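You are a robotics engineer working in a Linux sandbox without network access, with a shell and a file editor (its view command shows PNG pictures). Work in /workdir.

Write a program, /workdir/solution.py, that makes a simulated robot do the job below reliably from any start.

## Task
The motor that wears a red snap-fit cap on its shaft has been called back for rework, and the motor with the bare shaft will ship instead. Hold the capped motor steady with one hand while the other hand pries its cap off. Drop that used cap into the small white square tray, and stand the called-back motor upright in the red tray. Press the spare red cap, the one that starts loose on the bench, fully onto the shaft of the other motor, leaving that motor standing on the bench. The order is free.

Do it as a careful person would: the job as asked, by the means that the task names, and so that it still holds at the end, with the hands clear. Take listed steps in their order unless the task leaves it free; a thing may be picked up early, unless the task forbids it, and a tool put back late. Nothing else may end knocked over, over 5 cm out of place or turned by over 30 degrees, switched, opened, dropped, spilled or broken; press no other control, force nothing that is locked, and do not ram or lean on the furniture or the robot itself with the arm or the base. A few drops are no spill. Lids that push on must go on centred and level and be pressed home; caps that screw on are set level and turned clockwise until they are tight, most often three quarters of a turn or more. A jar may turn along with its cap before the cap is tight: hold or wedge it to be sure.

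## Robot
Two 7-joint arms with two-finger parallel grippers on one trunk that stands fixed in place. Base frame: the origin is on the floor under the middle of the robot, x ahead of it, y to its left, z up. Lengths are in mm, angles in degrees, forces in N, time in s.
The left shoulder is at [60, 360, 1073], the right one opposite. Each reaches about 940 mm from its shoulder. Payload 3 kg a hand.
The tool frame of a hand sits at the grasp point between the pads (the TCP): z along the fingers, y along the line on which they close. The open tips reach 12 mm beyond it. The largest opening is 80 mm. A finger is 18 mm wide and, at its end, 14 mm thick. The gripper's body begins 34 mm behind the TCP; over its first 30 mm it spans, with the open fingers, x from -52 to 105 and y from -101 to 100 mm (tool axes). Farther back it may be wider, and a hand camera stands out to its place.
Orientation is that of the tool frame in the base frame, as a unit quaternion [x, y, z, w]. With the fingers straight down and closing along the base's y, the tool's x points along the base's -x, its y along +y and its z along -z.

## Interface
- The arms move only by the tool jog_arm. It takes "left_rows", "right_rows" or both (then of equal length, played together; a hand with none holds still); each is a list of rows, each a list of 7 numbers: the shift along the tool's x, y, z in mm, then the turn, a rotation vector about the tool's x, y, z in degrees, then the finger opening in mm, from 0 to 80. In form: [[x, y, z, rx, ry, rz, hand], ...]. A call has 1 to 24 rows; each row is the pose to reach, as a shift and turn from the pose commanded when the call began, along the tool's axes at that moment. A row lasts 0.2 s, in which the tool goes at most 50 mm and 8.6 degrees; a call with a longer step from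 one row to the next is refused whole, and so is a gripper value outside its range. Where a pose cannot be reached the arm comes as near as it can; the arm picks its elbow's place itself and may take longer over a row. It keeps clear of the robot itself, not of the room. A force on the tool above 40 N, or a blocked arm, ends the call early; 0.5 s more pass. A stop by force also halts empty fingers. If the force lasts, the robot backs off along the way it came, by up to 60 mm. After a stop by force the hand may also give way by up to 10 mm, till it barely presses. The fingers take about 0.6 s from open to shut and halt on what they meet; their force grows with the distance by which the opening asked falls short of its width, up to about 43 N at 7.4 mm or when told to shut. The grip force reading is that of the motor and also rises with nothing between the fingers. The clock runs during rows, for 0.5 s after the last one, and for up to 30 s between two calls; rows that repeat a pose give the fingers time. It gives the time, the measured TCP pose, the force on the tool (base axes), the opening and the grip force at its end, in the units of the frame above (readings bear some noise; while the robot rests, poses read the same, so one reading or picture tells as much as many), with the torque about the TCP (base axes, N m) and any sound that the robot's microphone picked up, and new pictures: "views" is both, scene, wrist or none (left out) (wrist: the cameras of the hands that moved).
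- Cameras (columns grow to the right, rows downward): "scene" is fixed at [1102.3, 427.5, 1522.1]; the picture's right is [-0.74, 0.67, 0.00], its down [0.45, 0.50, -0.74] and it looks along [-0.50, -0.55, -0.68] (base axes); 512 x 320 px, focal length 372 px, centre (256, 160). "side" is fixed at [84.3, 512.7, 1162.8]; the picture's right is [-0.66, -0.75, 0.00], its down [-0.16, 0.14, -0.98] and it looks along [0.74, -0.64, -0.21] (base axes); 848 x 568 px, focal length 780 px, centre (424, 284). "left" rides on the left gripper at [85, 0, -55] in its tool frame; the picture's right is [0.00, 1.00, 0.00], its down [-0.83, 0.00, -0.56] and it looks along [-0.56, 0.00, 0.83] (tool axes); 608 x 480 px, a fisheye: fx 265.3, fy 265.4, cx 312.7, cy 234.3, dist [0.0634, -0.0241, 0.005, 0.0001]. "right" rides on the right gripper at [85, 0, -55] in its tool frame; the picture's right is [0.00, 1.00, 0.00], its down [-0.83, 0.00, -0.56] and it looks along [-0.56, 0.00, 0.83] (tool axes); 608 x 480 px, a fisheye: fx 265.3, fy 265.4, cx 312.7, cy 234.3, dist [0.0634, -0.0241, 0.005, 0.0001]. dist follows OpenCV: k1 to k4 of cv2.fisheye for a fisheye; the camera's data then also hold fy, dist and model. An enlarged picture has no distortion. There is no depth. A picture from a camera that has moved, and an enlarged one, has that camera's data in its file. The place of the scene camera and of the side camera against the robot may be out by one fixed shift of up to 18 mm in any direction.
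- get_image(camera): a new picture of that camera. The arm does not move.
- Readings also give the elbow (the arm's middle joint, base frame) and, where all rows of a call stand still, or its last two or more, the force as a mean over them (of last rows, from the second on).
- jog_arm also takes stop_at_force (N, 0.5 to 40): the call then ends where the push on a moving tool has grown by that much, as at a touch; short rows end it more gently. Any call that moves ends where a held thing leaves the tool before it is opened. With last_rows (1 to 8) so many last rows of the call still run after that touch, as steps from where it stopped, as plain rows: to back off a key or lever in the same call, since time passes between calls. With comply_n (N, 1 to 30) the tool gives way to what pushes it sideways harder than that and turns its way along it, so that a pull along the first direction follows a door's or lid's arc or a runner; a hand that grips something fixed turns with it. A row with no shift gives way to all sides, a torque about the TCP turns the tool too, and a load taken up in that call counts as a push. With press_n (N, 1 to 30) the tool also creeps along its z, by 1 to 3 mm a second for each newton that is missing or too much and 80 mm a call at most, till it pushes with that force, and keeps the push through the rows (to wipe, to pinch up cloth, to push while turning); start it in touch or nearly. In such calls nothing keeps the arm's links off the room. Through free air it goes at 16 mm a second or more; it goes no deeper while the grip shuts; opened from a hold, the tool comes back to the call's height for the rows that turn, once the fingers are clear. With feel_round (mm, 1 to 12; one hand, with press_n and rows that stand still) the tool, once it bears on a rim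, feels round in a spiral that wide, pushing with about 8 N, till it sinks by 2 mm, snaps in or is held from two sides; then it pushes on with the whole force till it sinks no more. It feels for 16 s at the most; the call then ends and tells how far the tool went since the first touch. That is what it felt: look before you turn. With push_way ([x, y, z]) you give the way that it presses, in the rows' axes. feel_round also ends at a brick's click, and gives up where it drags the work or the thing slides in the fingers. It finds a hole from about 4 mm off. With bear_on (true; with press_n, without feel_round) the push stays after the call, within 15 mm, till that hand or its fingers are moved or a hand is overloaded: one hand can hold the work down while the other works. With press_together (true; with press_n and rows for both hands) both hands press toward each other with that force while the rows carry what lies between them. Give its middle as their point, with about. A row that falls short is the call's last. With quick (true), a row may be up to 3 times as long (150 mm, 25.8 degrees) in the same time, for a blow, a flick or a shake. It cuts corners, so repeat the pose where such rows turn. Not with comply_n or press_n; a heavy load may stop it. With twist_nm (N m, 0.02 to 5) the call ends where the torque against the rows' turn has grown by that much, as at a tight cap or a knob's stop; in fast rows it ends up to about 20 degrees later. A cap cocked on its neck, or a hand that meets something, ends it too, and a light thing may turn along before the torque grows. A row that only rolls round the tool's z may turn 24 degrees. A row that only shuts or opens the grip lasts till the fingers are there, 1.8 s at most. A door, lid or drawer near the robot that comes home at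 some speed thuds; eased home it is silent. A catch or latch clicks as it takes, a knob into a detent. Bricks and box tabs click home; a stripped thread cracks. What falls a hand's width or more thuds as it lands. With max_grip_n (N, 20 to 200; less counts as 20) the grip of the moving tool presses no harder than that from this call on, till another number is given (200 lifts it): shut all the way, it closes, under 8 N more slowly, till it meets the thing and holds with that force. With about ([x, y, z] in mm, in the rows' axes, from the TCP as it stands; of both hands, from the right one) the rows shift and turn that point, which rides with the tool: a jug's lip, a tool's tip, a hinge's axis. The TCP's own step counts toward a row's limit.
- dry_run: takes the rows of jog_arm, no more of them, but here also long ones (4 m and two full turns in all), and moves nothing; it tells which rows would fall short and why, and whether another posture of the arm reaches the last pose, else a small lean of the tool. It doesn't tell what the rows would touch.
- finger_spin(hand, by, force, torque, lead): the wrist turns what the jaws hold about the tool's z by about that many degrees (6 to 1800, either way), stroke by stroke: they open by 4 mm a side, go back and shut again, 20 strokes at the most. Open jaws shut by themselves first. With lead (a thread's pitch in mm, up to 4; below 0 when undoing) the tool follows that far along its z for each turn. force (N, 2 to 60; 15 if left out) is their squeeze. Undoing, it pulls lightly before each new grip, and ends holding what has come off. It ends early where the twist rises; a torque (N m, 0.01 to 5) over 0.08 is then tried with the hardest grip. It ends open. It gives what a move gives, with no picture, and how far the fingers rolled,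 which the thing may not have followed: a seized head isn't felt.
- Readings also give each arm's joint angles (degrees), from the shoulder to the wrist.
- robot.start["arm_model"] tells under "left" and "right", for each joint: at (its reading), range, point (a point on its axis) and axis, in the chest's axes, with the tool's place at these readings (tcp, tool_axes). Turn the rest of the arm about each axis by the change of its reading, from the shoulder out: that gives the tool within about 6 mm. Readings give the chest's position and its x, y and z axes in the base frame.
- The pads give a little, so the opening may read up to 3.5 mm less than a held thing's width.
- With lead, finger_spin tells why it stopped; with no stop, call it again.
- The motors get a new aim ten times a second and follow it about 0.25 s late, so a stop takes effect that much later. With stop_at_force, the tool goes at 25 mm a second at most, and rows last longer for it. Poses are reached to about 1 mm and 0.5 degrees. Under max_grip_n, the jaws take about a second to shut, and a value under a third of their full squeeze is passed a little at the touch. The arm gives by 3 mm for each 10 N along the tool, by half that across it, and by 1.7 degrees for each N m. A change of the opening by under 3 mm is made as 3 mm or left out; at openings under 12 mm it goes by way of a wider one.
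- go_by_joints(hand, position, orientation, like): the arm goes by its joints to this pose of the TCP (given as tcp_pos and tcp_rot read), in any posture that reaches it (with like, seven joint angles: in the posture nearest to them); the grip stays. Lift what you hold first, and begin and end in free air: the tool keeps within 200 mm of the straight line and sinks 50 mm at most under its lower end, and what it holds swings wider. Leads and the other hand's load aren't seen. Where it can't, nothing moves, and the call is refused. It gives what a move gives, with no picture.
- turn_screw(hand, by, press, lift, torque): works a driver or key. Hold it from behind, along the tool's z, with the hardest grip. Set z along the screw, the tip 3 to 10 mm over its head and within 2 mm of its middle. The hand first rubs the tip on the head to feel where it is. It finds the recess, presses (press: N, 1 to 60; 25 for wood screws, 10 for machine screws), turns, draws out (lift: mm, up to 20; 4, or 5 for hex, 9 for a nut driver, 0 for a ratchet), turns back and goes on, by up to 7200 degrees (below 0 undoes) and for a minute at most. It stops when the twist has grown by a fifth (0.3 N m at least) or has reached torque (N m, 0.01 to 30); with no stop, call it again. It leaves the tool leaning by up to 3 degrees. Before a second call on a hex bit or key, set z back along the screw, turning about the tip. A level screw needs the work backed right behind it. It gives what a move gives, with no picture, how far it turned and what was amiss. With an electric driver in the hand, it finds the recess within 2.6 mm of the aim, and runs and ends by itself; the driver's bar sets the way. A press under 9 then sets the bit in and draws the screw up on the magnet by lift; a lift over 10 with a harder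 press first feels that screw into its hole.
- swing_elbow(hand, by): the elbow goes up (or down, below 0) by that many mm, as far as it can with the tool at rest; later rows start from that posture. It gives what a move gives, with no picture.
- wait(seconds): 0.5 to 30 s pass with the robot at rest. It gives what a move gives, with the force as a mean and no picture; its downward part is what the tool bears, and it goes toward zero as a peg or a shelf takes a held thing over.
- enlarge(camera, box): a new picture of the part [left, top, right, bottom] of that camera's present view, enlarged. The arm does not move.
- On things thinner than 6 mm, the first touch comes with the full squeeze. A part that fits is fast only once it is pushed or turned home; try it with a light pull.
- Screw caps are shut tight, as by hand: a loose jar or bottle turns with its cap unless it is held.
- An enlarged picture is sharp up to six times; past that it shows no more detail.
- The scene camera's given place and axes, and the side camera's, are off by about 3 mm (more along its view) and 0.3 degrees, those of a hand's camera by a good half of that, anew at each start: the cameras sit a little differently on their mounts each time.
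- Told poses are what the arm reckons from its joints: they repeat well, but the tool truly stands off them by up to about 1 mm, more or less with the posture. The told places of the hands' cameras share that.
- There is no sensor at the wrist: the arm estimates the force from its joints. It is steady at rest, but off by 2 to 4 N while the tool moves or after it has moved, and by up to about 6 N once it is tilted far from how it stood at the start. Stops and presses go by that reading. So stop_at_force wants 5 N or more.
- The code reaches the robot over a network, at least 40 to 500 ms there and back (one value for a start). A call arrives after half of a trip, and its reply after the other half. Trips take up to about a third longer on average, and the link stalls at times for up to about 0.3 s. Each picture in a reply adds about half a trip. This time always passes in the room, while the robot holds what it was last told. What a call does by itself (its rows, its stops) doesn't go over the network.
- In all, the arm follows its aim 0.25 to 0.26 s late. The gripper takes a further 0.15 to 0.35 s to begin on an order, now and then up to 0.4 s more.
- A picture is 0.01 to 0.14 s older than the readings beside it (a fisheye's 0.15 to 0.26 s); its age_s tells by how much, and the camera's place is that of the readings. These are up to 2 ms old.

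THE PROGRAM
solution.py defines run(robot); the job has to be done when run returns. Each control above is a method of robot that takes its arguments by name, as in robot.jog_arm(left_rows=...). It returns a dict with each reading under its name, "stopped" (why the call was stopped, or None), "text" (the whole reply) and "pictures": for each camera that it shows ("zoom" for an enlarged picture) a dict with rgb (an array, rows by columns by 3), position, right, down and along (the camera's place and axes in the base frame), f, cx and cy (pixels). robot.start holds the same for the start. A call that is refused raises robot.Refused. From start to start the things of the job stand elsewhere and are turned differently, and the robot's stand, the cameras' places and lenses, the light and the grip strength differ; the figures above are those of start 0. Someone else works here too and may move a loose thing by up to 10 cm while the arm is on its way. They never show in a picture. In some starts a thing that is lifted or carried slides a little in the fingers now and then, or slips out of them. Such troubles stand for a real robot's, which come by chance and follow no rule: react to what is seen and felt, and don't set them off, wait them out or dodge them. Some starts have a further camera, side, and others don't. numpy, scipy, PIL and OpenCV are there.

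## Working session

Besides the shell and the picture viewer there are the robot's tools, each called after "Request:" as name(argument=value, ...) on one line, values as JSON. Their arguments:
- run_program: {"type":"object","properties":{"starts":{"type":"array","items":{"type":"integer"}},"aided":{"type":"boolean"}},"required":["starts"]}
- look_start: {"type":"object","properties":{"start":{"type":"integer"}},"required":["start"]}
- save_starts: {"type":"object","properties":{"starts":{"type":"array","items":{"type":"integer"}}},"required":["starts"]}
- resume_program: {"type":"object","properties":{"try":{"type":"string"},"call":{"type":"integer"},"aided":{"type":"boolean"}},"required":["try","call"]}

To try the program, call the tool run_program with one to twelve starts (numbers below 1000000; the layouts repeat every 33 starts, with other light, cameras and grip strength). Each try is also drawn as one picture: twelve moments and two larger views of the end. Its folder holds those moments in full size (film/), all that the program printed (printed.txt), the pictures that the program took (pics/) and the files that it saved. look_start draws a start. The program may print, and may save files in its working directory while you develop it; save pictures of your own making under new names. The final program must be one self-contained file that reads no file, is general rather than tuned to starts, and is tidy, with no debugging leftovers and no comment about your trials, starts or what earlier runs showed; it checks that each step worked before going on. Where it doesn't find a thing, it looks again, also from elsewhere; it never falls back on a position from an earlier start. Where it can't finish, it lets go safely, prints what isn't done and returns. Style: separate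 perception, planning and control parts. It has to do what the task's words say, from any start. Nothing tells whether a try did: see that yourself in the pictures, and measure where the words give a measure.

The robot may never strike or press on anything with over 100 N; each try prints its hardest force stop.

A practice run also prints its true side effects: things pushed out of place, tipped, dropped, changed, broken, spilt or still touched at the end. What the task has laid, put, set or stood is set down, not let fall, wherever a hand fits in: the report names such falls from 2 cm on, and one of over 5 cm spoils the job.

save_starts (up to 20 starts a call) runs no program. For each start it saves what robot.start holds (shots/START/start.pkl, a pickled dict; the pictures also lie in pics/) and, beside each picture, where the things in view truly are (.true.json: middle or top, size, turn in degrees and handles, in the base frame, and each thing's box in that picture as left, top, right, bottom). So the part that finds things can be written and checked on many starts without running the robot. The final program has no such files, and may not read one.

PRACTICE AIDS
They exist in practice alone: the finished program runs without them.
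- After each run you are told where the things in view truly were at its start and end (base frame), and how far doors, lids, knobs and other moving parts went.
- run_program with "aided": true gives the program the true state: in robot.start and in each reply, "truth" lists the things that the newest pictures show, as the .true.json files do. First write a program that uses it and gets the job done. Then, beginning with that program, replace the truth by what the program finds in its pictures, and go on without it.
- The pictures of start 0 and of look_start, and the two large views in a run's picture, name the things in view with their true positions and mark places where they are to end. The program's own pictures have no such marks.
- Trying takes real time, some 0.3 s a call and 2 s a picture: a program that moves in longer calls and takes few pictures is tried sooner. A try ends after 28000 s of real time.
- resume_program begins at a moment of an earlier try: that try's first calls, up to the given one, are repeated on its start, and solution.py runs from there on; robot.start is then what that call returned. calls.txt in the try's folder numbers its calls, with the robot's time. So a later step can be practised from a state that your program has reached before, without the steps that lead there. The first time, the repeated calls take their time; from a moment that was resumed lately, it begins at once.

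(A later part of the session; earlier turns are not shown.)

```bash
cd /workdir && ls && wc -l src/*.py dev/trace.py && cat src/a_head.py src/b1_shapes.py src/b2_view.py
```

```text
build.sh
dev
lg.sh
mont.py
pics
runs
shots
solution.py
src
start0
tr.py
  127 src/a_head.py
  198 src/b1_shapes.py
  246 src/b2_view.py
  155 src/b3_scene.py
  106 src/b4_stock.py
  171 src/c_robot.py
  118 src/d1_motion.py
  263 src/d2_plans.py
  125 src/e_control.py
  354 src/f_job.py
   14 dev/trace.py
 1877 total
"""Swap the shaft caps of two motors with two hands.

One hand holds the capped motor while the other pulls its cap off. The used cap
goes into the white tray, the motor into the red tray, and the spare cap is
pressed onto the other motor.

Parts: geometry, perception, robot model, planning, control, and the job itself.
Lengths are in mm, angles in degrees, forces in N.
"""
import itertools
from dataclasses import dataclass, replace
from functools import cached_property, partial
from typing import Callable

import cv2
import numpy as np
from scipy import ndimage
from scipy.spatial.distance import cdist
from scipy.spatial.transform import Rotation

HANDS = ("left", "right")
OTHER = {"left": "right", "right": "left"}
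UP = np.array([0.0, 0.0, 1.0])


class Setback(Exception):
    """A step did not work; the job takes stock and tries again."""


# =============================================================================
# Geometry
# =============================================================================

def unit(v):
    return v / (np.linalg.norm(v, axis=-1, keepdims=True) + 1e-12)


def turn(axis, degrees):
    """Rotation matrices about one unit axis, for one angle or many."""
    x, y, z = axis
    cross = np.array([[0, -z, y], [z, 0, -x], [-y, x, 0]])
    angle = np.radians(np.asarray(degrees, float))[..., None, None]
    return np.eye(3) + np.sin(angle) * cross + (1 - np.cos(angle)) * (cross @ cross)


def from_rotvec(degrees):
    return Rotation.from_rotvec(degrees, degrees=True).as_matrix()


def to_rotvec(matrix):
    return Rotation.from_matrix(matrix).as_rotvec(degrees=True)


def heading(degrees):
    return np.array([np.cos(np.radians(degrees)), np.sin(np.radians(degrees)), 0.0])


def azimuth(v):
    return np.degrees(np.arctan2(v[..., 1], v[..., 0]))


def wrap(degrees, period=360.0):
    return (degrees + period / 2) % period - period / 2


def lattice(*axes):
    """All combinations of the values on the axes, one point a row."""
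    return np.stack(np.meshgrid(*axes, indexing="ij"), -1).reshape(-1, len(axes)).astype(float)


@dataclass(frozen=True, eq=False)
class Pose:
    p: np.ndarray
    R: np.ndarray

    def __matmul__(self, other):
        return Pose(self.p + self.R @ other.p, self.R @ other.R)

    def inverse(self):
        return Pose(-self.p @ self.R, self.R.T)

    def to_world(self, points):
        return np.asarray(points, float) @ self.R.T + self.p

    def to_local(self, points):
        return (points - self.p) @ self.R

    def shifted(self, shift):
        return Pose(self.p + shift, self.R)

    def gap(self, other):
        """Distance and angle to another pose."""
        return np.linalg.norm(other.p - self.p), np.linalg.norm(to_rotvec(self.R.T @ other.R))

    def steps_to(self, other, mm, degrees):
        """Even steps to another pose, which is the last of them."""
        distance, angle = self.gap(other)
        count = int(max(distance / mm, angle / degrees)) + 1
        swing = to_rotvec(self.R.T @ other.R)
        return [Pose(self.p + s * (other.p - self.p), self.R @ from_rotvec(s * swing))
                for s in np.arange(1, count + 1) / count]


def steps_along(poses, mm, degrees):
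    return [step for a, b in zip(poses, poses[1:]) for step in a.steps_to(b, mm, degrees)]


def tool_axes(toward, lean, camera_ahead):
    """Fingers that close level and lean from straight down toward an azimuth."""
    down = np.diag([1.0, -1.0, -1.0] if camera_ahead else [-1.0, 1.0, -1.0])
    return turn(UP, toward) @ turn((0, 1, 0), -lean) @ down


def box_distance(points, low, high, rounding=0.0):
    """Signed distance to a box whose edges are rounded."""
    low, high = np.asarray(low, float), np.asarray(high, float)
    d = np.abs(points - (low + high) / 2) - (high - low) / 2 + rounding
    return np.linalg.norm(np.maximum(d, 0), axis=-1) + np.minimum(d.max(-1), 0) - rounding


def prism_distance(points, half_x, half_y, corner, bottom, top):
    """Signed distance to an upright prism over a rectangle with round corners."""
    side = box_distance(points[..., :2], (-half_x, -half_y), (half_x, half_y), corner)
    ends = np.maximum(bottom - points[..., 2], points[..., 2] - top)
    return np.hypot(np.maximum(side, 0), np.maximum(ends, 0)) + np.minimum(np.maximum(side, ends), 0)


# =============================================================================
# Shapes of the things; each has its origin in the middle of its foot
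# =============================================================================

MOTOR_HALF, MOTOR_TOP, SHAFT_TOP = 30.0, 84.0, 111.6
CAP_RADIUS, CAP_LENGTH = 8.7, 24.2
CAP_SEAT = 91.4          # height of a seated cap's mouth over the motor's foot
TRAY_FLOOR, TRAY_RIM = 4.0, 12.0


def circle(radius, centre=(0.0, 0.0), count=24):
    angle = np.arange(count) * 2 * np.pi / count
    return radius * np.stack([np.cos(angle), np.sin(angle)], 1) + centre


def round_square(half):
    ring = circle(1.0)
    return half * np.sign(ring) * np.abs(ring) ** 0.4


def rectangle(half_x, half_y, centre=(0.0, 0.0)):
    return np.array([[1, 1], [-1, 1], [-1, -1], [1, -1]]) * [half_x, half_y] + np.array(centre)


class Solid:
    """A convex part between a lower and an upper outline, with a colour class."""

    def __init__(self, lower, upper, bottom, top, colour):
        self.colour = colour
        self.lower = np.column_stack([lower, np.full(len(lower), bottom)])
        self.upper = np.column_stack([upper, np.full(len(upper), top)])
        sides = unit(np.cross(np.roll(self.lower, -1, 0) - self.lower, self.upper - self.lower))
        self.normals = np.vstack([sides, -UP, UP])
        self.offsets = np.r_[np.sum(sides * self.lower, 1), -bottom, top]

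    def edges(self, eye):
        """Start and end points of the rims and outlines that face the eye."""
        facing = self.normals @ eye > self.offsets
        side = facing[:-2]
        low, high, outline = side | facing[-2], side | facing[-1], side != np.roll(side, 1)
        starts = np.vstack([self.lower[low], self.upper[high], self.lower[outline]])
        ends = np.vstack([np.roll(self.lower, -1, 0)[low], np.roll(self.upper, -1, 0)[high], self.upper[outline]])
        return starts, ends

    def entry(self, eye, rays):
        """How many ray lengths from the eye each ray enters; infinity where it misses."""
        slope = rays @ self.normals.T
        at = (self.offsets - self.normals @ eye) / np.where(slope == 0, 1e-12, slope)
        enter = np.where(slope < 0, at, 0).max(1)
        leave = np.where(slope >= 0, at, np.inf).min(1)
        return np.where(enter < leave, enter, np.inf)


@dataclass(frozen=True, eq=False)
class Rest:
    """A way to lie on the bench, and the outlines that it shows from above at one level."""
    pose: Pose
    symmetry: float
    level: float
    colour: str
    outlines: tuple


@dataclass(frozen=True, eq=False)
class Shape:
    solids: tuple
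    prisms: tuple      # its bulk, as arguments of prism_distance
    rests: tuple
    height: float
    hollow: tuple = None

    @property
    def width(self):
        return 2 * self.prisms[0][1]

    def distance(self, points):
        bulk = np.min([prism_distance(points, *prism) for prism in self.prisms], 0)
        if self.hollow is None:
            return bulk
        return np.maximum(bulk, -prism_distance(points, *self.hollow, 0, TRAY_FLOOR, 1e4))

    def entry(self, eye, rays):
        return np.array([solid.entry(eye, rays) for solid in self.solids])

    def edge_points(self, eye, pitch):
        """Points on the edges that the eye sees, with the edges' directions."""
        starts, ends = (np.vstack(part) for part in zip(*(solid.edges(eye) for solid in self.solids)))
        runs = ends - starts
        stops = np.r_[0, np.cumsum(np.linalg.norm(np.cross(runs, unit(starts - eye)), axis=1))]
        marks = np.arange(pitch / 2, stops[-1], pitch)
        index = np.searchsorted(stops, marks) - 1
        points = starts[index] + runs[index] * ((marks - stops[index]) / np.diff(stops)[index])[:, None]
        rays = points - eye
        open_ = self.entry(eye, rays).min(0) > 1 - 1.0 / np.linalg.norm(rays, axis=1)
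        return points[open_], unit(runs[index][open_])

    @cached_property
    def balls(self):
        """Small balls over the surface, for the clearance of a carried thing."""
        rings = []
        for half_x, half_y, corner, bottom, top in self.prisms:
            ring = circle(half_x - 2, count=8) if corner == half_x else round_square(1.0) * [half_x, half_y]
            for z in np.linspace(bottom + 2, top - 2, int((top - bottom) / 22) + 2):
                rings.append(np.column_stack([ring, np.tile([z, 2.0], (len(ring), 1))]))
        return np.vstack(rings)


UPRIGHT = Pose(np.zeros(3), np.eye(3))


def on_side(length, radius):
    return Pose(np.array([-length / 2, 0.0, radius]), turn((0, 1, 0), 90))


def upside_down(height):
    return Pose(height * UP, turn((0, 1, 0), 180))


def column(outline, bottom, top, colour):
    return Solid(outline, outline, bottom, top, colour)


def cap_solid(mouth):
    return Solid(circle(CAP_RADIUS), circle(7.9), mouth, mouth + CAP_LENGTH, "red")


def motor_shape(capped):
    body = round_square(MOTOR_HALF)
    solids = [column(round_square(MOTOR_HALF - 0.3), 0, 74, "dark"),
              column(body, 74, MOTOR_TOP - 1, "any"),
              Solid(body, round_square(MOTOR_HALF - 1), MOTOR_TOP - 1, MOTOR_TOP, "pale"),
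              Solid(circle(15.9), circle(15.2), MOTOR_TOP, MOTOR_TOP + 2.6, "pale"),
              cap_solid(CAP_SEAT) if capped else column(circle(3.9), MOTOR_TOP + 3, SHAFT_TOP - 0.6, "any")]
    solids += [column(circle(3.4, at, 8), MOTOR_TOP, MOTOR_TOP + 0.5, "any") for at in rectangle(21.5, 21.5)]
    tip = (CAP_RADIUS,) * 3 + (MOTOR_TOP, CAP_SEAT + CAP_LENGTH) if capped else (4, 4, 4, MOTOR_TOP, SHAFT_TOP)
    rests = (Rest(UPRIGHT, 90, MOTOR_TOP, "pale", (round_square(MOTOR_HALF),)),
             Rest(on_side(MOTOR_TOP, MOTOR_HALF), 360, 48, "dark", (rectangle(37, 29, (-5, 0)),)))
    return Shape(tuple(solids), ((MOTOR_HALF, MOTOR_HALF, 12, 0, MOTOR_TOP), tip), rests, MOTOR_TOP)


def tray_shape(half_x, half_y, height, colour):
    hollow = (half_x - TRAY_RIM, half_y - TRAY_RIM)
    body = rectangle(half_x - 8, half_y - 8)
    solids = (column(body, 0, height - 9, colour),
              column(rectangle(half_x, half_y), height - 9, height, colour),
              column(rectangle(*hollow), height, height + 0.01, colour))
    symmetry = 90 if half_x == half_y else 180
    rests = (Rest(UPRIGHT, symmetry, height, colour, (rectangle(half_x, half_y), rectangle(*hollow))),
             Rest(upside_down(height), symmetry, height, colour, (body,)))
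    return Shape(solids, ((half_x, half_y, 0, 0, height),), rests, height, hollow)


BARE_MOTOR, CAPPED_MOTOR = motor_shape(False), motor_shape(True)
RED_TRAY, WHITE_TRAY = tray_shape(100, 75, 45, "red"), tray_shape(60, 60, 40, "pale")
CAP = Shape((cap_solid(0), column(circle(4.3), -0.01, 0, "red")), ((CAP_RADIUS,) * 3 + (0, CAP_LENGTH),),
            (Rest(UPRIGHT, 1, 16, "red", (circle(8.5),)),
             Rest(on_side(CAP_LENGTH, 8), 360, 8, "red", (rectangle(12.5, 8),)),
             Rest(upside_down(CAP_LENGTH), 1, 16, "red", (circle(8.5),))), CAP_LENGTH)


@dataclass(frozen=True, eq=False)
class Thing:
    shape: Shape
    pose: Pose

    @property
    def middle(self):
        return self.pose.to_world([0, 0, self.shape.height / 2])

    @property
    def axis(self):
        return self.pose.R[:, 2]

    @property
    def upright(self):
        return self.axis[2] > 0.97

    def at(self, pose):
        return Thing(self.shape, pose)

    def distance(self, points):
        return self.shape.distance(self.pose.to_local(points))

    def twins(self):
        """The poses about its own axis in which it looks the same."""
        step = max(self.shape.rests[0].symmetry, 10)
        return [Pose(self.pose.p, self.pose.R @ swing) for swing in turn(UP, np.arange(0, 360, step))]

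    def is_off(self, earlier):
        """Whether it has moved by more than the cameras' errors explain."""
        turned = min(twin.gap(earlier.pose)[1] for twin in self.twins())
        return np.linalg.norm(self.middle - earlier.middle) > 7 or turned > 10

    def contains(self, other):
        """Whether this tray has the other thing within its walls."""
        return self.upright and bool((np.abs(self.pose.to_local(other.middle)[:2]) < self.shape.hollow).all())


# =============================================================================
# Perception
# =============================================================================

def ramp(value, zero, one):
    return np.clip((value - zero) / (one - zero), 0, 1)


def sample(image, uv):
    """Bilinear values of a picture at pixel positions of any array shape."""
    flat = uv.reshape(-1, 2).astype(np.float32)
    padded = np.resize(flat, (len(flat) // 1024 + 1, 1024, 2))
    values = cv2.remap(image, padded, None, cv2.INTER_LINEAR, borderMode=cv2.BORDER_REPLICATE)
    return values.reshape((-1,) + image.shape[2:])[:len(flat)].reshape(uv.shape[:-1] + image.shape[2:])


class View:
    """One picture: its camera, its colour classes, and what the robot hides in it."""

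    STRIDE = 4
    FISHEYE_LIMIT = np.radians(62)

    def __init__(self, picture, robot_balls):
        self.rgb = np.asarray(picture["rgb"], np.float32)
        self.size = np.array(self.rgb.shape[1::-1])
        axes = np.column_stack([picture["right"], picture["down"], picture["along"]])
        self.camera = Pose(np.array(picture["position"], float), axes)
        self.eye = self.camera.p
        self.focal = np.array([picture["f"], picture.get("fy", picture["f"])])
        self.centre = np.array([picture["cx"], picture["cy"]]) - 0.5
        self.bend = np.array(picture["dist"]) if picture.get("model") == "fisheye" else None
        self.robot_balls = robot_balls

    def _bent(self, angle):
        return angle * np.polyval(np.r_[self.bend[::-1], 1], angle ** 2)

    def project(self, points):
        """Pixel positions; far outside the picture for points outside the lens's field."""
        local = self.camera.to_local(points)
        if self.bend is None:
            scale, inside = 1 / np.maximum(local[..., 2], 1), local[..., 2] > 1
        else:
            off_axis = np.hypot(local[..., 0], local[..., 1]) + 1e-9
            angle = np.arctan2(off_axis, local[..., 2])
            scale, inside = self._bent(angle) / off_axis, angle < self.FISHEYE_LIMIT
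        return np.where(inside[..., None], self.centre + self.focal * local[..., :2] * scale[..., None], -1e3)

    def rays(self, uv):
        plane = (uv - self.centre) / self.focal
        if self.bend is not None:
            radius = np.linalg.norm(plane, axis=-1, keepdims=True) + 1e-9
            angles = np.linspace(0, 1.5, 150)
            plane = plane * np.tan(np.interp(radius, self._bent(angles), angles)) / radius
        return unit(np.concatenate([plane, np.ones(plane.shape[:-1] + (1,))], -1)) @ self.camera.R.T

    def mm_per_pixel(self, point):
        return np.linalg.norm(point - self.eye) / self.focal[0]

    @cached_property
    def _robot_depth(self):
        columns, rows = (np.arange(self.STRIDE / 2, n + self.STRIDE, self.STRIDE) for n in self.size)
        rays = self.rays(lattice(columns, rows)).astype(np.float32)
        depth = np.full(len(rays), np.inf, np.float32)
        for *centre, radius in self.robot_balls:
            offset = (centre - self.eye).astype(np.float32)
            radius += 1.0 if radius < 5 else 3.0
            if np.linalg.norm(offset) > radius + 15:
                along = rays @ offset
                hit = (along > 0) & (offset @ offset - along ** 2 < radius ** 2)
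                depth[hit] = np.minimum(depth[hit], along[hit])
        return depth.reshape(len(columns), len(rows))

    def locate(self, points):
        """Pixel positions of the points, and which are in the picture and not behind the robot."""
        uv = self.project(points)
        inside = ((uv > 2) & (uv < self.size - 3)).all(-1)
        cell = (np.clip(uv, 0, self.size - 1) / self.STRIDE).astype(int)
        nearer = np.linalg.norm(points - self.eye, axis=-1) < self._robot_depth[cell[..., 0], cell[..., 1]]
        return uv, inside & nearer

    @cached_property
    def _white(self):
        """A hand camera has the white gripper along its lower edge; else the brightest greys serve."""
        if self.bend is not None:
            width, height = self.size
            return np.median(self.rgb[height - 40:height - 10, width // 2 - 60:width // 2 + 60], (0, 1))
        pixels = self.rgb[::3, ::3].reshape(-1, 3)
        greys = pixels[pixels.min(1) > np.maximum(0.75 * pixels.max(1), 120)]
        return np.median(greys, 0) if len(greys) > 200 else np.full(3, 170.0)

    @cached_property
    def colours(self):
        """How well each pixel fits each colour class, from 0 to 1."""
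        log = np.log((cv2.GaussianBlur(self.rgb, (0, 0), 0.8) + 6) / (self._white + 6)).astype(np.float32)
        over_red, over_blue, light = log[..., 1] - log[..., 0], log[..., 1] - log[..., 2], log.max(-1)
        tint = np.median(np.r_[over_blue[(over_red > 0.17) & (over_blue > 0.05)], np.full(500, 0.25)])
        green = ramp(over_red, 0.08, 0.2) * ramp(over_blue, 0.25 * tint, 0.55 * tint)
        red = ramp(-over_red, 0.55, 0.9)
        brown = ramp(-over_red, 0.02, 0.12) * ramp(over_blue, 0.1, 0.2) * (1 - red)
        grey = ramp(np.abs(over_red + 0.02), 0.24, 0.12) * ramp(np.abs(over_blue - 0.02), 0.26, 0.15)
        dark = ramp(light, -0.8, -1.1) * ramp(np.abs(over_red - 0.05), 0.4, 0.2) * (1 - green)
        return {"green": green, "red": red, "pale": grey * ramp(light, -1.15, -0.85), "dark": dark,
                "any": np.full_like(red, 0.7),
                "foreign": np.maximum(brown, ramp(-over_blue, 0.28, 0.4) * (1 - red))}

    @cached_property
    def gradients(self):
        tones = cv2.GaussianBlur(np.sqrt(self.rgb + 10) * 16, (0, 0), 1.2 if self.bend is None else 0.7)
        return [cv2.Sobel(tones, cv2.CV_32F, *order, scale=1 / 8) for order in ((1, 0), (0, 1))]


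def unhidden(view, points, others):
    """Which points none of the other things hides from the camera."""
    free = np.ones(len(points), bool)
    for other in others:
        eye = other.pose.to_local(view.eye)
        entry = other.shape.entry(eye, other.pose.to_local(points) - eye).min(0)
        hidden = entry < 0.99
        if other.shape.hollow and other.upright and hidden.any():
            at = eye + np.where(hidden, entry, 0)[:, None] * (other.pose.to_local(points) - eye)
            hidden &= (np.abs(at[:, :2]) > other.shape.hollow).any(1)
        free &= ~hidden
    return free


def match_edges(thing, view, reach, others):
    """For points on the thing's edges: the offset in mm to the picture's edge, and its strength.

    Also gives the points, and the direction in space along which each offset counts.
    """
    scale = view.mm_per_pixel(thing.middle)
    pitch = max(1.5 * scale, thing.shape.prisms[0][0] / 25)
    local, runs = thing.shape.edge_points(thing.pose.to_local(view.eye), pitch)
    points, runs = thing.pose.to_world(local), runs @ thing.pose.R.T
    keep = view.locate(points)[1] & unhidden(view, points, others)
    points, runs = points[keep], runs[keep]
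    across = unit(np.cross(runs, points - view.eye))
    uv = view.project(points)
    along = unit(view.project(points + 0.1 * runs) - uv)
    normal = along[:, ::-1] * [-1, 1]
    pixels_per_mm = 10 * np.sum((view.project(points + 0.1 * across) - uv) * normal, 1)
    offsets = np.linspace(-1, 1, 25) * max(reach, 2.5 * scale)
    probes = uv[:, None] + (pixels_per_mm[:, None] * offsets)[..., None] * normal[:, None]
    dx, dy = (sample(g, probes) for g in view.gradients)
    crossing, lengthwise = (np.linalg.norm(dx * d[:, None, :1] + dy * d[:, None, 1:], axis=-1) for d in (normal, along))
    before, here, after = crossing[:, :-2], crossing[:, 1:-1], crossing[:, 2:]
    peak = (here >= before) & (here > after) & (here > 1.5 * lengthwise[:, 1:-1])
    merit = peak * np.sqrt(here) * (1 - 0.6 * np.abs(offsets[1:-1]) / offsets[-1])
    best = (np.arange(len(points)), merit.argmax(1))
    between = (before - after)[best] / np.minimum(2 * (before - 2 * here + after)[best], -1e-6)
    offset = offsets[1:-1][best[1]] + np.clip(between, -0.5, 0.5) * (offsets[1] - offsets[0])
    return offset, peak[best] * ramp(here[best], 1.0, 5.0), points, across


ON_BENCH = (30.0, 30.0, 0.01, 0.01, 0.01, 20.0)    # how far a fit may shift and turn a thing
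ANY_HEIGHT = (30.0, 30.0, 10.0, 0.01, 0.01, 20.0)
IN_FINGERS = (5.0, 0.5, 5.0, 0.3, 8.0, 0.3)


def fit(thing, views, freedom=ON_BENCH, reach=5.0, others=(), axes=np.eye(3)):
    """Move the thing, along and about the given axes, till its edges lie on the pictures' edges."""
    freedom, moved = np.array(freedom), np.zeros(6)
    for search in np.geomspace(reach, 0.7, 9):
        normal, pull = np.diag(1 / freedom ** 2), -moved / freedom ** 2
        if thing.shape is CAP:    # it is round, so it is not turned about its axis
            normal[3:, 3:] += 1e4 * np.outer(thing.axis @ axes, thing.axis @ axes)
        middle = thing.middle
        for view in views:
            offset, strength, points, across = match_edges(thing, view, search, others)
            spread = max(0.4 * search, view.mm_per_pixel(middle))
            weight = strength / (spread ** 2 + offset ** 2) / 4
            effect = np.hstack([across @ axes, np.radians(np.cross(points - middle, across)) @ axes])
            normal += effect.T @ (effect * weight[:, None])
            pull += effect.T @ (weight * offset)
        step = np.linalg.solve(normal, pull)
        moved += step
        swing = from_rotvec(axes @ step[3:])
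        thing = thing.at(Pose(middle + axes @ step[:3] + swing @ (thing.pose.p - middle), swing @ thing.pose.R))
    return thing


def colour_match(thing, view, others):
    """Sums and counts of the class values on the thing, and of its main class just beside it."""
    prism = thing.shape.prisms[0]
    radius = 1.25 * np.linalg.norm([prism[0], prism[1], prism[4] / 2])
    sight = unit(thing.middle - view.eye)
    across = unit(np.cross(sight, [0.6, 0.8, 0.0]))
    steps = np.linspace(-radius, radius, 36)
    rays = thing.middle + lattice(steps, steps) @ [across, np.cross(sight, across)] - view.eye
    entries = thing.shape.entry(thing.pose.to_local(view.eye), rays @ thing.pose.R)
    on = np.isfinite(entries.min(0))
    points = view.eye + rays * np.where(on, entries.min(0), 1.0)[:, None]
    uv, seen = view.locate(points)
    seen &= unhidden(view, points, others)
    values = np.array([sample(view.colours[solid.colour], uv) for solid in thing.shape.solids])
    beside = ndimage.binary_dilation(on.reshape(36, 36), iterations=3).ravel() & ~on
    inside = values[entries.argmin(0), np.arange(len(rays))][on & seen]
    outside = sample(view.colours[thing.shape.rests[0].colour], uv)[beside & seen]
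    return np.array([inside.sum(), len(inside), outside.sum(), len(outside), (on & seen).sum() / max(on.sum(), 1)])


@dataclass(frozen=True)
class Evidence:
    edges: float     # share of the edges that the pictures show
    colour: float    # how far the colours agree, on the thing and beside it
    seen: float      # how much of the thing is in sight, summed over the pictures

    @property
    def score(self):
        return self.edges * max(self.colour, 0.0) * min(self.seen / 0.3, 1.0)


def evidence(thing, views, others=()):
    hits, sums = [np.zeros(1)], np.zeros(5)
    for view in views:
        slack = max(1.0, 1.6 * view.mm_per_pixel(thing.middle))
        offset, strength, _, _ = match_edges(thing, view, 2 * slack, others)
        hits.append(strength * ramp(np.abs(offset), 1.3 * slack, 0.7 * slack))
        sums += colour_match(thing, view, others)
    colour = sums[0] / max(sums[1], 1) - 0.7 * sums[2] / max(sums[3], 1)
    return Evidence(np.concatenate(hits).mean(), colour, sums[4])


def finger_shape(opening):
    """The two fingertips in the tool's frame."""
    solids = []
    for side in (-1, 1):
        def section(half_x, inner, outer):
            return rectangle(half_x, (outer - inner) / 2, (0, side * (opening + inner + outer) / 2))
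        solids += [column(section(8.8, 0, 10), -4.2, 10.8, "dark"),
                   column(section(8.8, 10, 14.5), -4.2, 10.8, "pale"),
                   Solid(section(10.5, 17, 25.5), section(9, 7.3, 15.8), -21.2, -4.2, "pale")]
    return Shape(tuple(solids), ((9, 9, 0, -5, 10),), (), 0.0)


def mount_error(picture, tool, opening):
    """How far a hand camera truly sits from its told place, judged by the fingers; in tool axes."""
    view = View(picture, np.zeros((0, 4)))
    tries = []
    for shift in lattice([-2.5, 0, 2.5], [-2.5, 0, 2.5], [0]) @ view.camera.R.T:
        fingers = fit(Thing(finger_shape(opening), tool.shifted(shift)), [view], (5, 5, 5, 0.01, 0.01, 0.01), 2.5)
        offset, strength, _, _ = match_edges(fingers, view, 1.0, ())
        tries.append((np.mean(strength * ramp(np.abs(offset), 0.7, 0.2)), -tool.to_local(fingers.pose.p)))
    return max(tries, key=lambda found: found[0])[1]
```

```bash
cd /workdir && cat src/b3_scene.py src/b4_stock.py
```

```text
class Grid:
    """Square cells over a part of the room, seen from above."""

    def __init__(self, low, high, cell):
        self.low, self.cell = np.array(low, float), cell
        self.xy = np.stack(np.meshgrid(*(np.arange(a, b, cell) for a, b in zip(low, high)), indexing="ij"), -1)

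    def at_height(self, z):
        return np.dstack([self.xy, np.full(self.xy.shape[:2], z)])

    def read(self, values, points):
        index = np.moveaxis((points[..., :2] - self.low) / self.cell, -1, 0)
        return ndimage.map_coordinates(values, index.reshape(2, -1), order=1).reshape(points.shape[:-1])

    def colour(self, views, z, name):
        """A colour class on a level plane: its value and whether it is seen, for each view."""
        located = [view.locate(self.at_height(z)) for view in views]
        seen = np.array([seen for _, seen in located])
        return seen * np.array([sample(view.colours[name], uv) for view, (uv, _) in zip(views, located)]), seen


ROOM = ((0.0, -1300.0), (1250.0, 1300.0))


def rough_bench_height(views, below):
    """The level at which the pictures agree best on where the green mat is."""
    grid = Grid(*ROOM, 12.0)

    def discord(z):
        green, seen = grid.colour(views, z, "green")
        count = np.maximum(seen.sum(0), 1)
        mean = green.sum(0) / count
        return np.sum(seen * (green - mean) ** 2) / max(np.sum(mean * (count - 1)), 1e-6) + (mean.sum() < 500)

    return min(np.arange(below - 450, below - 120, 5.0), key=discord)


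class Bench:
    """The bench's height and extent, its bare mat, and the cartons and devices that stand about."""

    CELL, LAYERS = 10.0, 25

    def __init__(self, views, z):
        self.views, self.z = views, z
        self.grid = Grid(*ROOM, self.CELL)
        green, seen = self.grid.colour(views, z, "green")
        share = green.sum(0) / np.maximum(seen.sum(0), 1)
        labels, count = ndimage.label(ndimage.binary_opening(share > 0.6))
        if not count:
            raise Setback("the bench is not in sight")
        sizes = np.bincount(labels.ravel())[1:]
        mat = np.isin(labels, 1 + np.flatnonzero(sizes > 0.1 * sizes.max()))
        hull = cv2.convexHull(np.argwhere(mat)[:, ::-1].astype(np.int32))
        top = cv2.fillConvexPoly(np.zeros(mat.shape, np.uint8), hull, 1) > 0
        self.to_edge = self.CELL * (ndimage.distance_transform_edt(top) - ndimage.distance_transform_edt(~top))
        self.bare = top & (share > 0.3)

    def inset(self, points):
        """How far inside the bench's edge the points are."""
        return self.grid.read(self.to_edge, points)

    @cached_property
    def _to_foreign(self):
        masks = [cv2.dilate(cv2.medianBlur(view.colours["foreign"], 5), np.ones((7, 7))) for view in self.views]
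        near = self.to_edge > -400
        filled = np.zeros(near.shape + (self.LAYERS + 12,), bool)
        for layer in range(2, self.LAYERS):
            points = self.grid.at_height(self.z + layer * self.CELL)[near]
            located = [view.locate(points) for view in self.views]
            votes = sum(seen * (sample(mask, uv) > 0.5) for mask, (uv, seen) in zip(masks, located))
            filled[near, layer] = (votes >= 2) & (votes >= 0.79 * sum(seen for _, seen in located))
        feet = ndimage.binary_opening(filled[..., 2:6].all(-1) & ~self.bare)
        overhang = ndimage.distance_transform_edt(~feet) * self.CELL
        flaps = 10 + 70 * ramp(np.arange(filled.shape[2]) * self.CELL, 110, 160)
        filled &= overhang[..., None] <= flaps
        filled[0, 0, 0] = True
        return (ndimage.distance_transform_edt(~filled) * self.CELL).astype(np.float32)

    def to_foreign(self, points):
        """Distance to the nearest carton or device."""
        index = (points - np.r_[self.grid.low, self.z]).reshape(-1, 3).T / self.CELL
        return ndimage.map_coordinates(self._to_foreign, index, order=1, mode="nearest").reshape(points.shape[:-1])


def plan_view(views, grid, z, colour):
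    """The views laid over each other on a level plane: edge direction (two channels) and a colour class."""
    total, weights = 0.0, 1e-3
    points = grid.at_height(z)
    for view in views:
        uv, seen = view.locate(points)
        tones = np.sqrt(sample(view.rgb, uv) + 10) * 16
        dx, dy = (cv2.Sobel(tones, cv2.CV_32F, *order, scale=1 / 8) for order in ((0, 1), (1, 0)))
        power = np.sum(dx * dx + dy * dy, -1) + 150
        layers = [np.sum(dx * dx - dy * dy, -1) / power, np.sum(2 * dx * dy, -1) / power,
                  sample(view.colours[colour], uv)]
        weight = ndimage.binary_erosion(seen) * unit(view.eye - points)[..., 2] ** 3
        total, weights = total + weight * np.array(layers), weights + weight
    return (total / weights).astype(np.float32)


def stencil(rest, yaw, cell):
    """Kernels that answer to a thing's outlines and colour in a plan view."""
    half = int((np.linalg.norm(rest.outlines[0], axis=1).max() + 12) / cell) + 1
    kernels = np.zeros((3, 2 * half + 1, 2 * half + 1), np.float32)
    outlines = [outline @ turn(UP, yaw)[:2, :2].T / cell + half for outline in rest.outlines]
    starts = np.vstack(outlines)
    runs = np.vstack([np.roll(outline, -1, 0) for outline in outlines]) - starts
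    stops = np.r_[0, np.cumsum(np.linalg.norm(runs, axis=1))]
    marks = np.arange(0.1, stops[-1], 0.3)
    index = np.searchsorted(stops, marks) - 1
    points = starts[index] + unit(runs[index]) * (marks - stops[index])[:, None]
    angle = 2 * np.radians(azimuth(runs[index]))
    for kernel, value in zip(kernels, (-np.cos(angle), -np.sin(angle))):
        np.add.at(kernel, tuple(np.rint(points).astype(int).T), value / len(marks))
    corners = np.rint(16 * outlines[0][:, ::-1]).astype(np.int32)
    inside = cv2.fillConvexPoly(np.zeros(kernels.shape[1:], np.uint8), corners, 1, shift=4) > 0
    beside = ndimage.binary_dilation(inside, iterations=int(10 / cell)) & ~inside
    kernels[2] = inside / inside.sum() - 0.6 * beside / beside.sum()
    return kernels


def proposals(rest, views, region, z, allowed, count):
    """The likeliest poses of a thing that lies in this way on a surface at height z."""
    radius = np.linalg.norm(rest.outlines[0], axis=1).max()
    grid = Grid(*region, float(np.clip(radius / 15, 2.0, 4.0)))
    layers = plan_view(views, grid, z + rest.level, rest.colour)
    yaws = np.arange(0, rest.symmetry, np.degrees(1.8 * grid.cell / radius))
    best, best_yaw = np.full(layers.shape[1:], -1.0), np.zeros(layers.shape[1:])
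    for yaw in yaws:
        answer = sum(cv2.filter2D(layer, -1, kernel, borderType=cv2.BORDER_CONSTANT)
                     for layer, kernel in zip(layers, stencil(rest, yaw, grid.cell)))
        best_yaw[answer > best] = yaw
        best = np.maximum(best, answer)
    peaks = np.argwhere((best == ndimage.maximum_filter(best, int(radius / grid.cell) | 1)) & (best > 0.4))
    peaks = sorted(map(tuple, peaks), key=lambda peak: -best[peak])
    spots = [Pose(np.r_[grid.xy[peak], z], turn(UP, best_yaw[peak])) for peak in peaks]
    return [spot @ rest.pose for spot in spots if allowed(spot.p)][:count]


def seated_cap(motor):
    return Thing(CAP, motor.pose.shifted(CAP_SEAT * motor.axis))


def is_motor(shape):
    return shape in (BARE_MOTOR, CAPPED_MOTOR)


def with_true_tip(thing, views, others):
    """A motor capped or bare, as the pictures show it; any other thing as it is."""
    if not is_motor(thing.shape):
        return thing
    capped = evidence(seated_cap(thing), views, others).colour > 0.42
    return Thing(CAPPED_MOTOR if capped else BARE_MOTOR, thing.pose)


GOOD_MATCH, SURE_MATCH = 0.25, 0.45
SHAPES = {"tray": RED_TRAY, "rework": CAPPED_MOTOR, "shipping": BARE_MOTOR, "cup": WHITE_TRAY, "spare": CAP, "used": CAP}
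LOOKALIKES = (("tray",), ("rework", "shipping"), ("cup",), ("spare", "used"))
WEARER = {"used": "rework", "spare": "shipping"}


def find(shape, views, region, levels, allowed, others, freedom):
    """The things of this shape that lie in a region on one of these levels, best first."""
    found = []
    for z, rest in itertools.product(levels, shape.rests):
        for pose in proposals(rest, views, region, z, allowed, 4):
            if any(other.shape.hollow and other.contains(Thing(shape, pose)) for other in others):
                pose = pose.shifted(TRAY_FLOOR * UP)
            thing = fit(with_true_tip(Thing(shape, pose), views, others), views, freedom, others=others)
            if all(other.distance(thing.middle) > 3 for other in others):
                found.append((evidence(thing, views, others).score * (1.0 if thing.upright else 0.9), thing))
    chosen = []
    for score, thing in sorted(found, key=lambda match: -match[0]):
        if score > GOOD_MATCH and all(other.distance(thing.middle) > 0.6 * shape.prisms[0][0] for other in chosen):
            chosen.append(thing)
    return chosen


def all_but(things, name):
    return [thing for other, thing in things.items() if other != name]


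def is_worn(name, things):
    return WEARER.get(name) in things and things[WEARER[name]].shape is CAPPED_MOTOR


def unaccounted(things):
    return [name for name in SHAPES if name not in things and not is_worn(name, things)]


def name_things(names, found, known):
    """Tell lookalikes apart by where they were last, or at first sight by their shape."""
    def misfit(name, thing):
        if name in known:
            return np.sqrt(np.linalg.norm(thing.middle - known[name].middle))
        return 0.0 if thing.shape is SHAPES[name] else np.inf

    found = found[:len(names)]
    order = min(itertools.permutations(names, len(found)), key=lambda order: sum(map(misfit, order, found)))
    return {name: thing for name, thing in zip(order, found) if misfit(name, thing) < np.inf}


def take_stock(views, bench, known, within_reach):
    """The things that views of the whole bench show, by name."""
    things = {}
    for name, thing in known.items():
        others = all_but(known, name)
        thing = fit(with_true_tip(thing, views, others), views, ANY_HEIGHT, others=others)
        if evidence(thing, views, others).score > SURE_MATCH:
            things[name] = thing

    def allowed(foot):
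        if foot[2] > bench.z + MOTOR_HALF:
            return any(is_motor(thing.shape) and thing.distance(foot) < 6 for thing in things.values())
        return bench.inset(foot) > -40 and within_reach(foot)

    cells = bench.grid.xy[bench.to_edge > -110]
    for names in LOOKALIKES:
        missing = [name for name in unaccounted(things) if name in names]
        if missing:
            shape = SHAPES[missing[0]]
            levels = (bench.z, bench.z + MOTOR_TOP) if shape is CAP and known else (bench.z,)
            found = find(shape, views, (cells.min(0), cells.max(0)), levels, allowed, list(things.values()), ANY_HEIGHT)
            things.update(name_things(missing, found, known))
    return things


def track(name, view, things, bench):
    """A known thing as one view shows it, at its place or near it; None if it does not show."""
    thing, others = things[name], all_but(things, name)
    here = fit(thing, [view], others=others)
    if evidence(here, [view], others).score > SURE_MATCH and not here.is_off(thing):
        return here
    region = (thing.middle[:2] - 240, thing.middle[:2] + 240)
    found = find(thing.shape, [view], region, (bench.z,),
                 lambda foot: np.linalg.norm(foot[:2] - thing.middle[:2]) < 130, others, ON_BENCH)
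    scored = [(evidence(match, [view], others).score - 0.1 * (match is not here), match) for match in [here] + found[:1]]
    score, best = max(scored, key=lambda match: match[0])
    return thing.at(best.pose) if score > GOOD_MATCH else None


def in_plain_sight(name, view, things):
    sight = view.eye - things[name].middle
    steep_enough = np.hypot(*sight[:2]) < min(120 + 1.5 * sight[2], 450)
    return steep_enough and evidence(things[name], [view], all_but(things, name)).seen > 0.6


def find_in_fingers(believed, view):
    """A held thing as the view shows it; between the pads it can only have slid or swung."""
    middle, axes, tries = believed.middle, believed.pose.R, []
    for x, z, swing in sorted(lattice([0, -6, 6], [0, -7, 7], [0, -18, 18]), key=np.count_nonzero):
        R = turn(axes[:, 1], swing)
        guess = believed.at(Pose(middle + axes @ [x, 0, z] + R @ (believed.pose.p - middle), R @ axes))
        thing = fit(guess, [view], IN_FINGERS, 3.0, axes=axes)
        tries.append((evidence(thing, [view]).edges, thing))
        if tries[-1][0] > 0.75:
            break
    edges, thing = max(tries, key=lambda match: match[0])
    return thing if edges > 0.35 else None
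```

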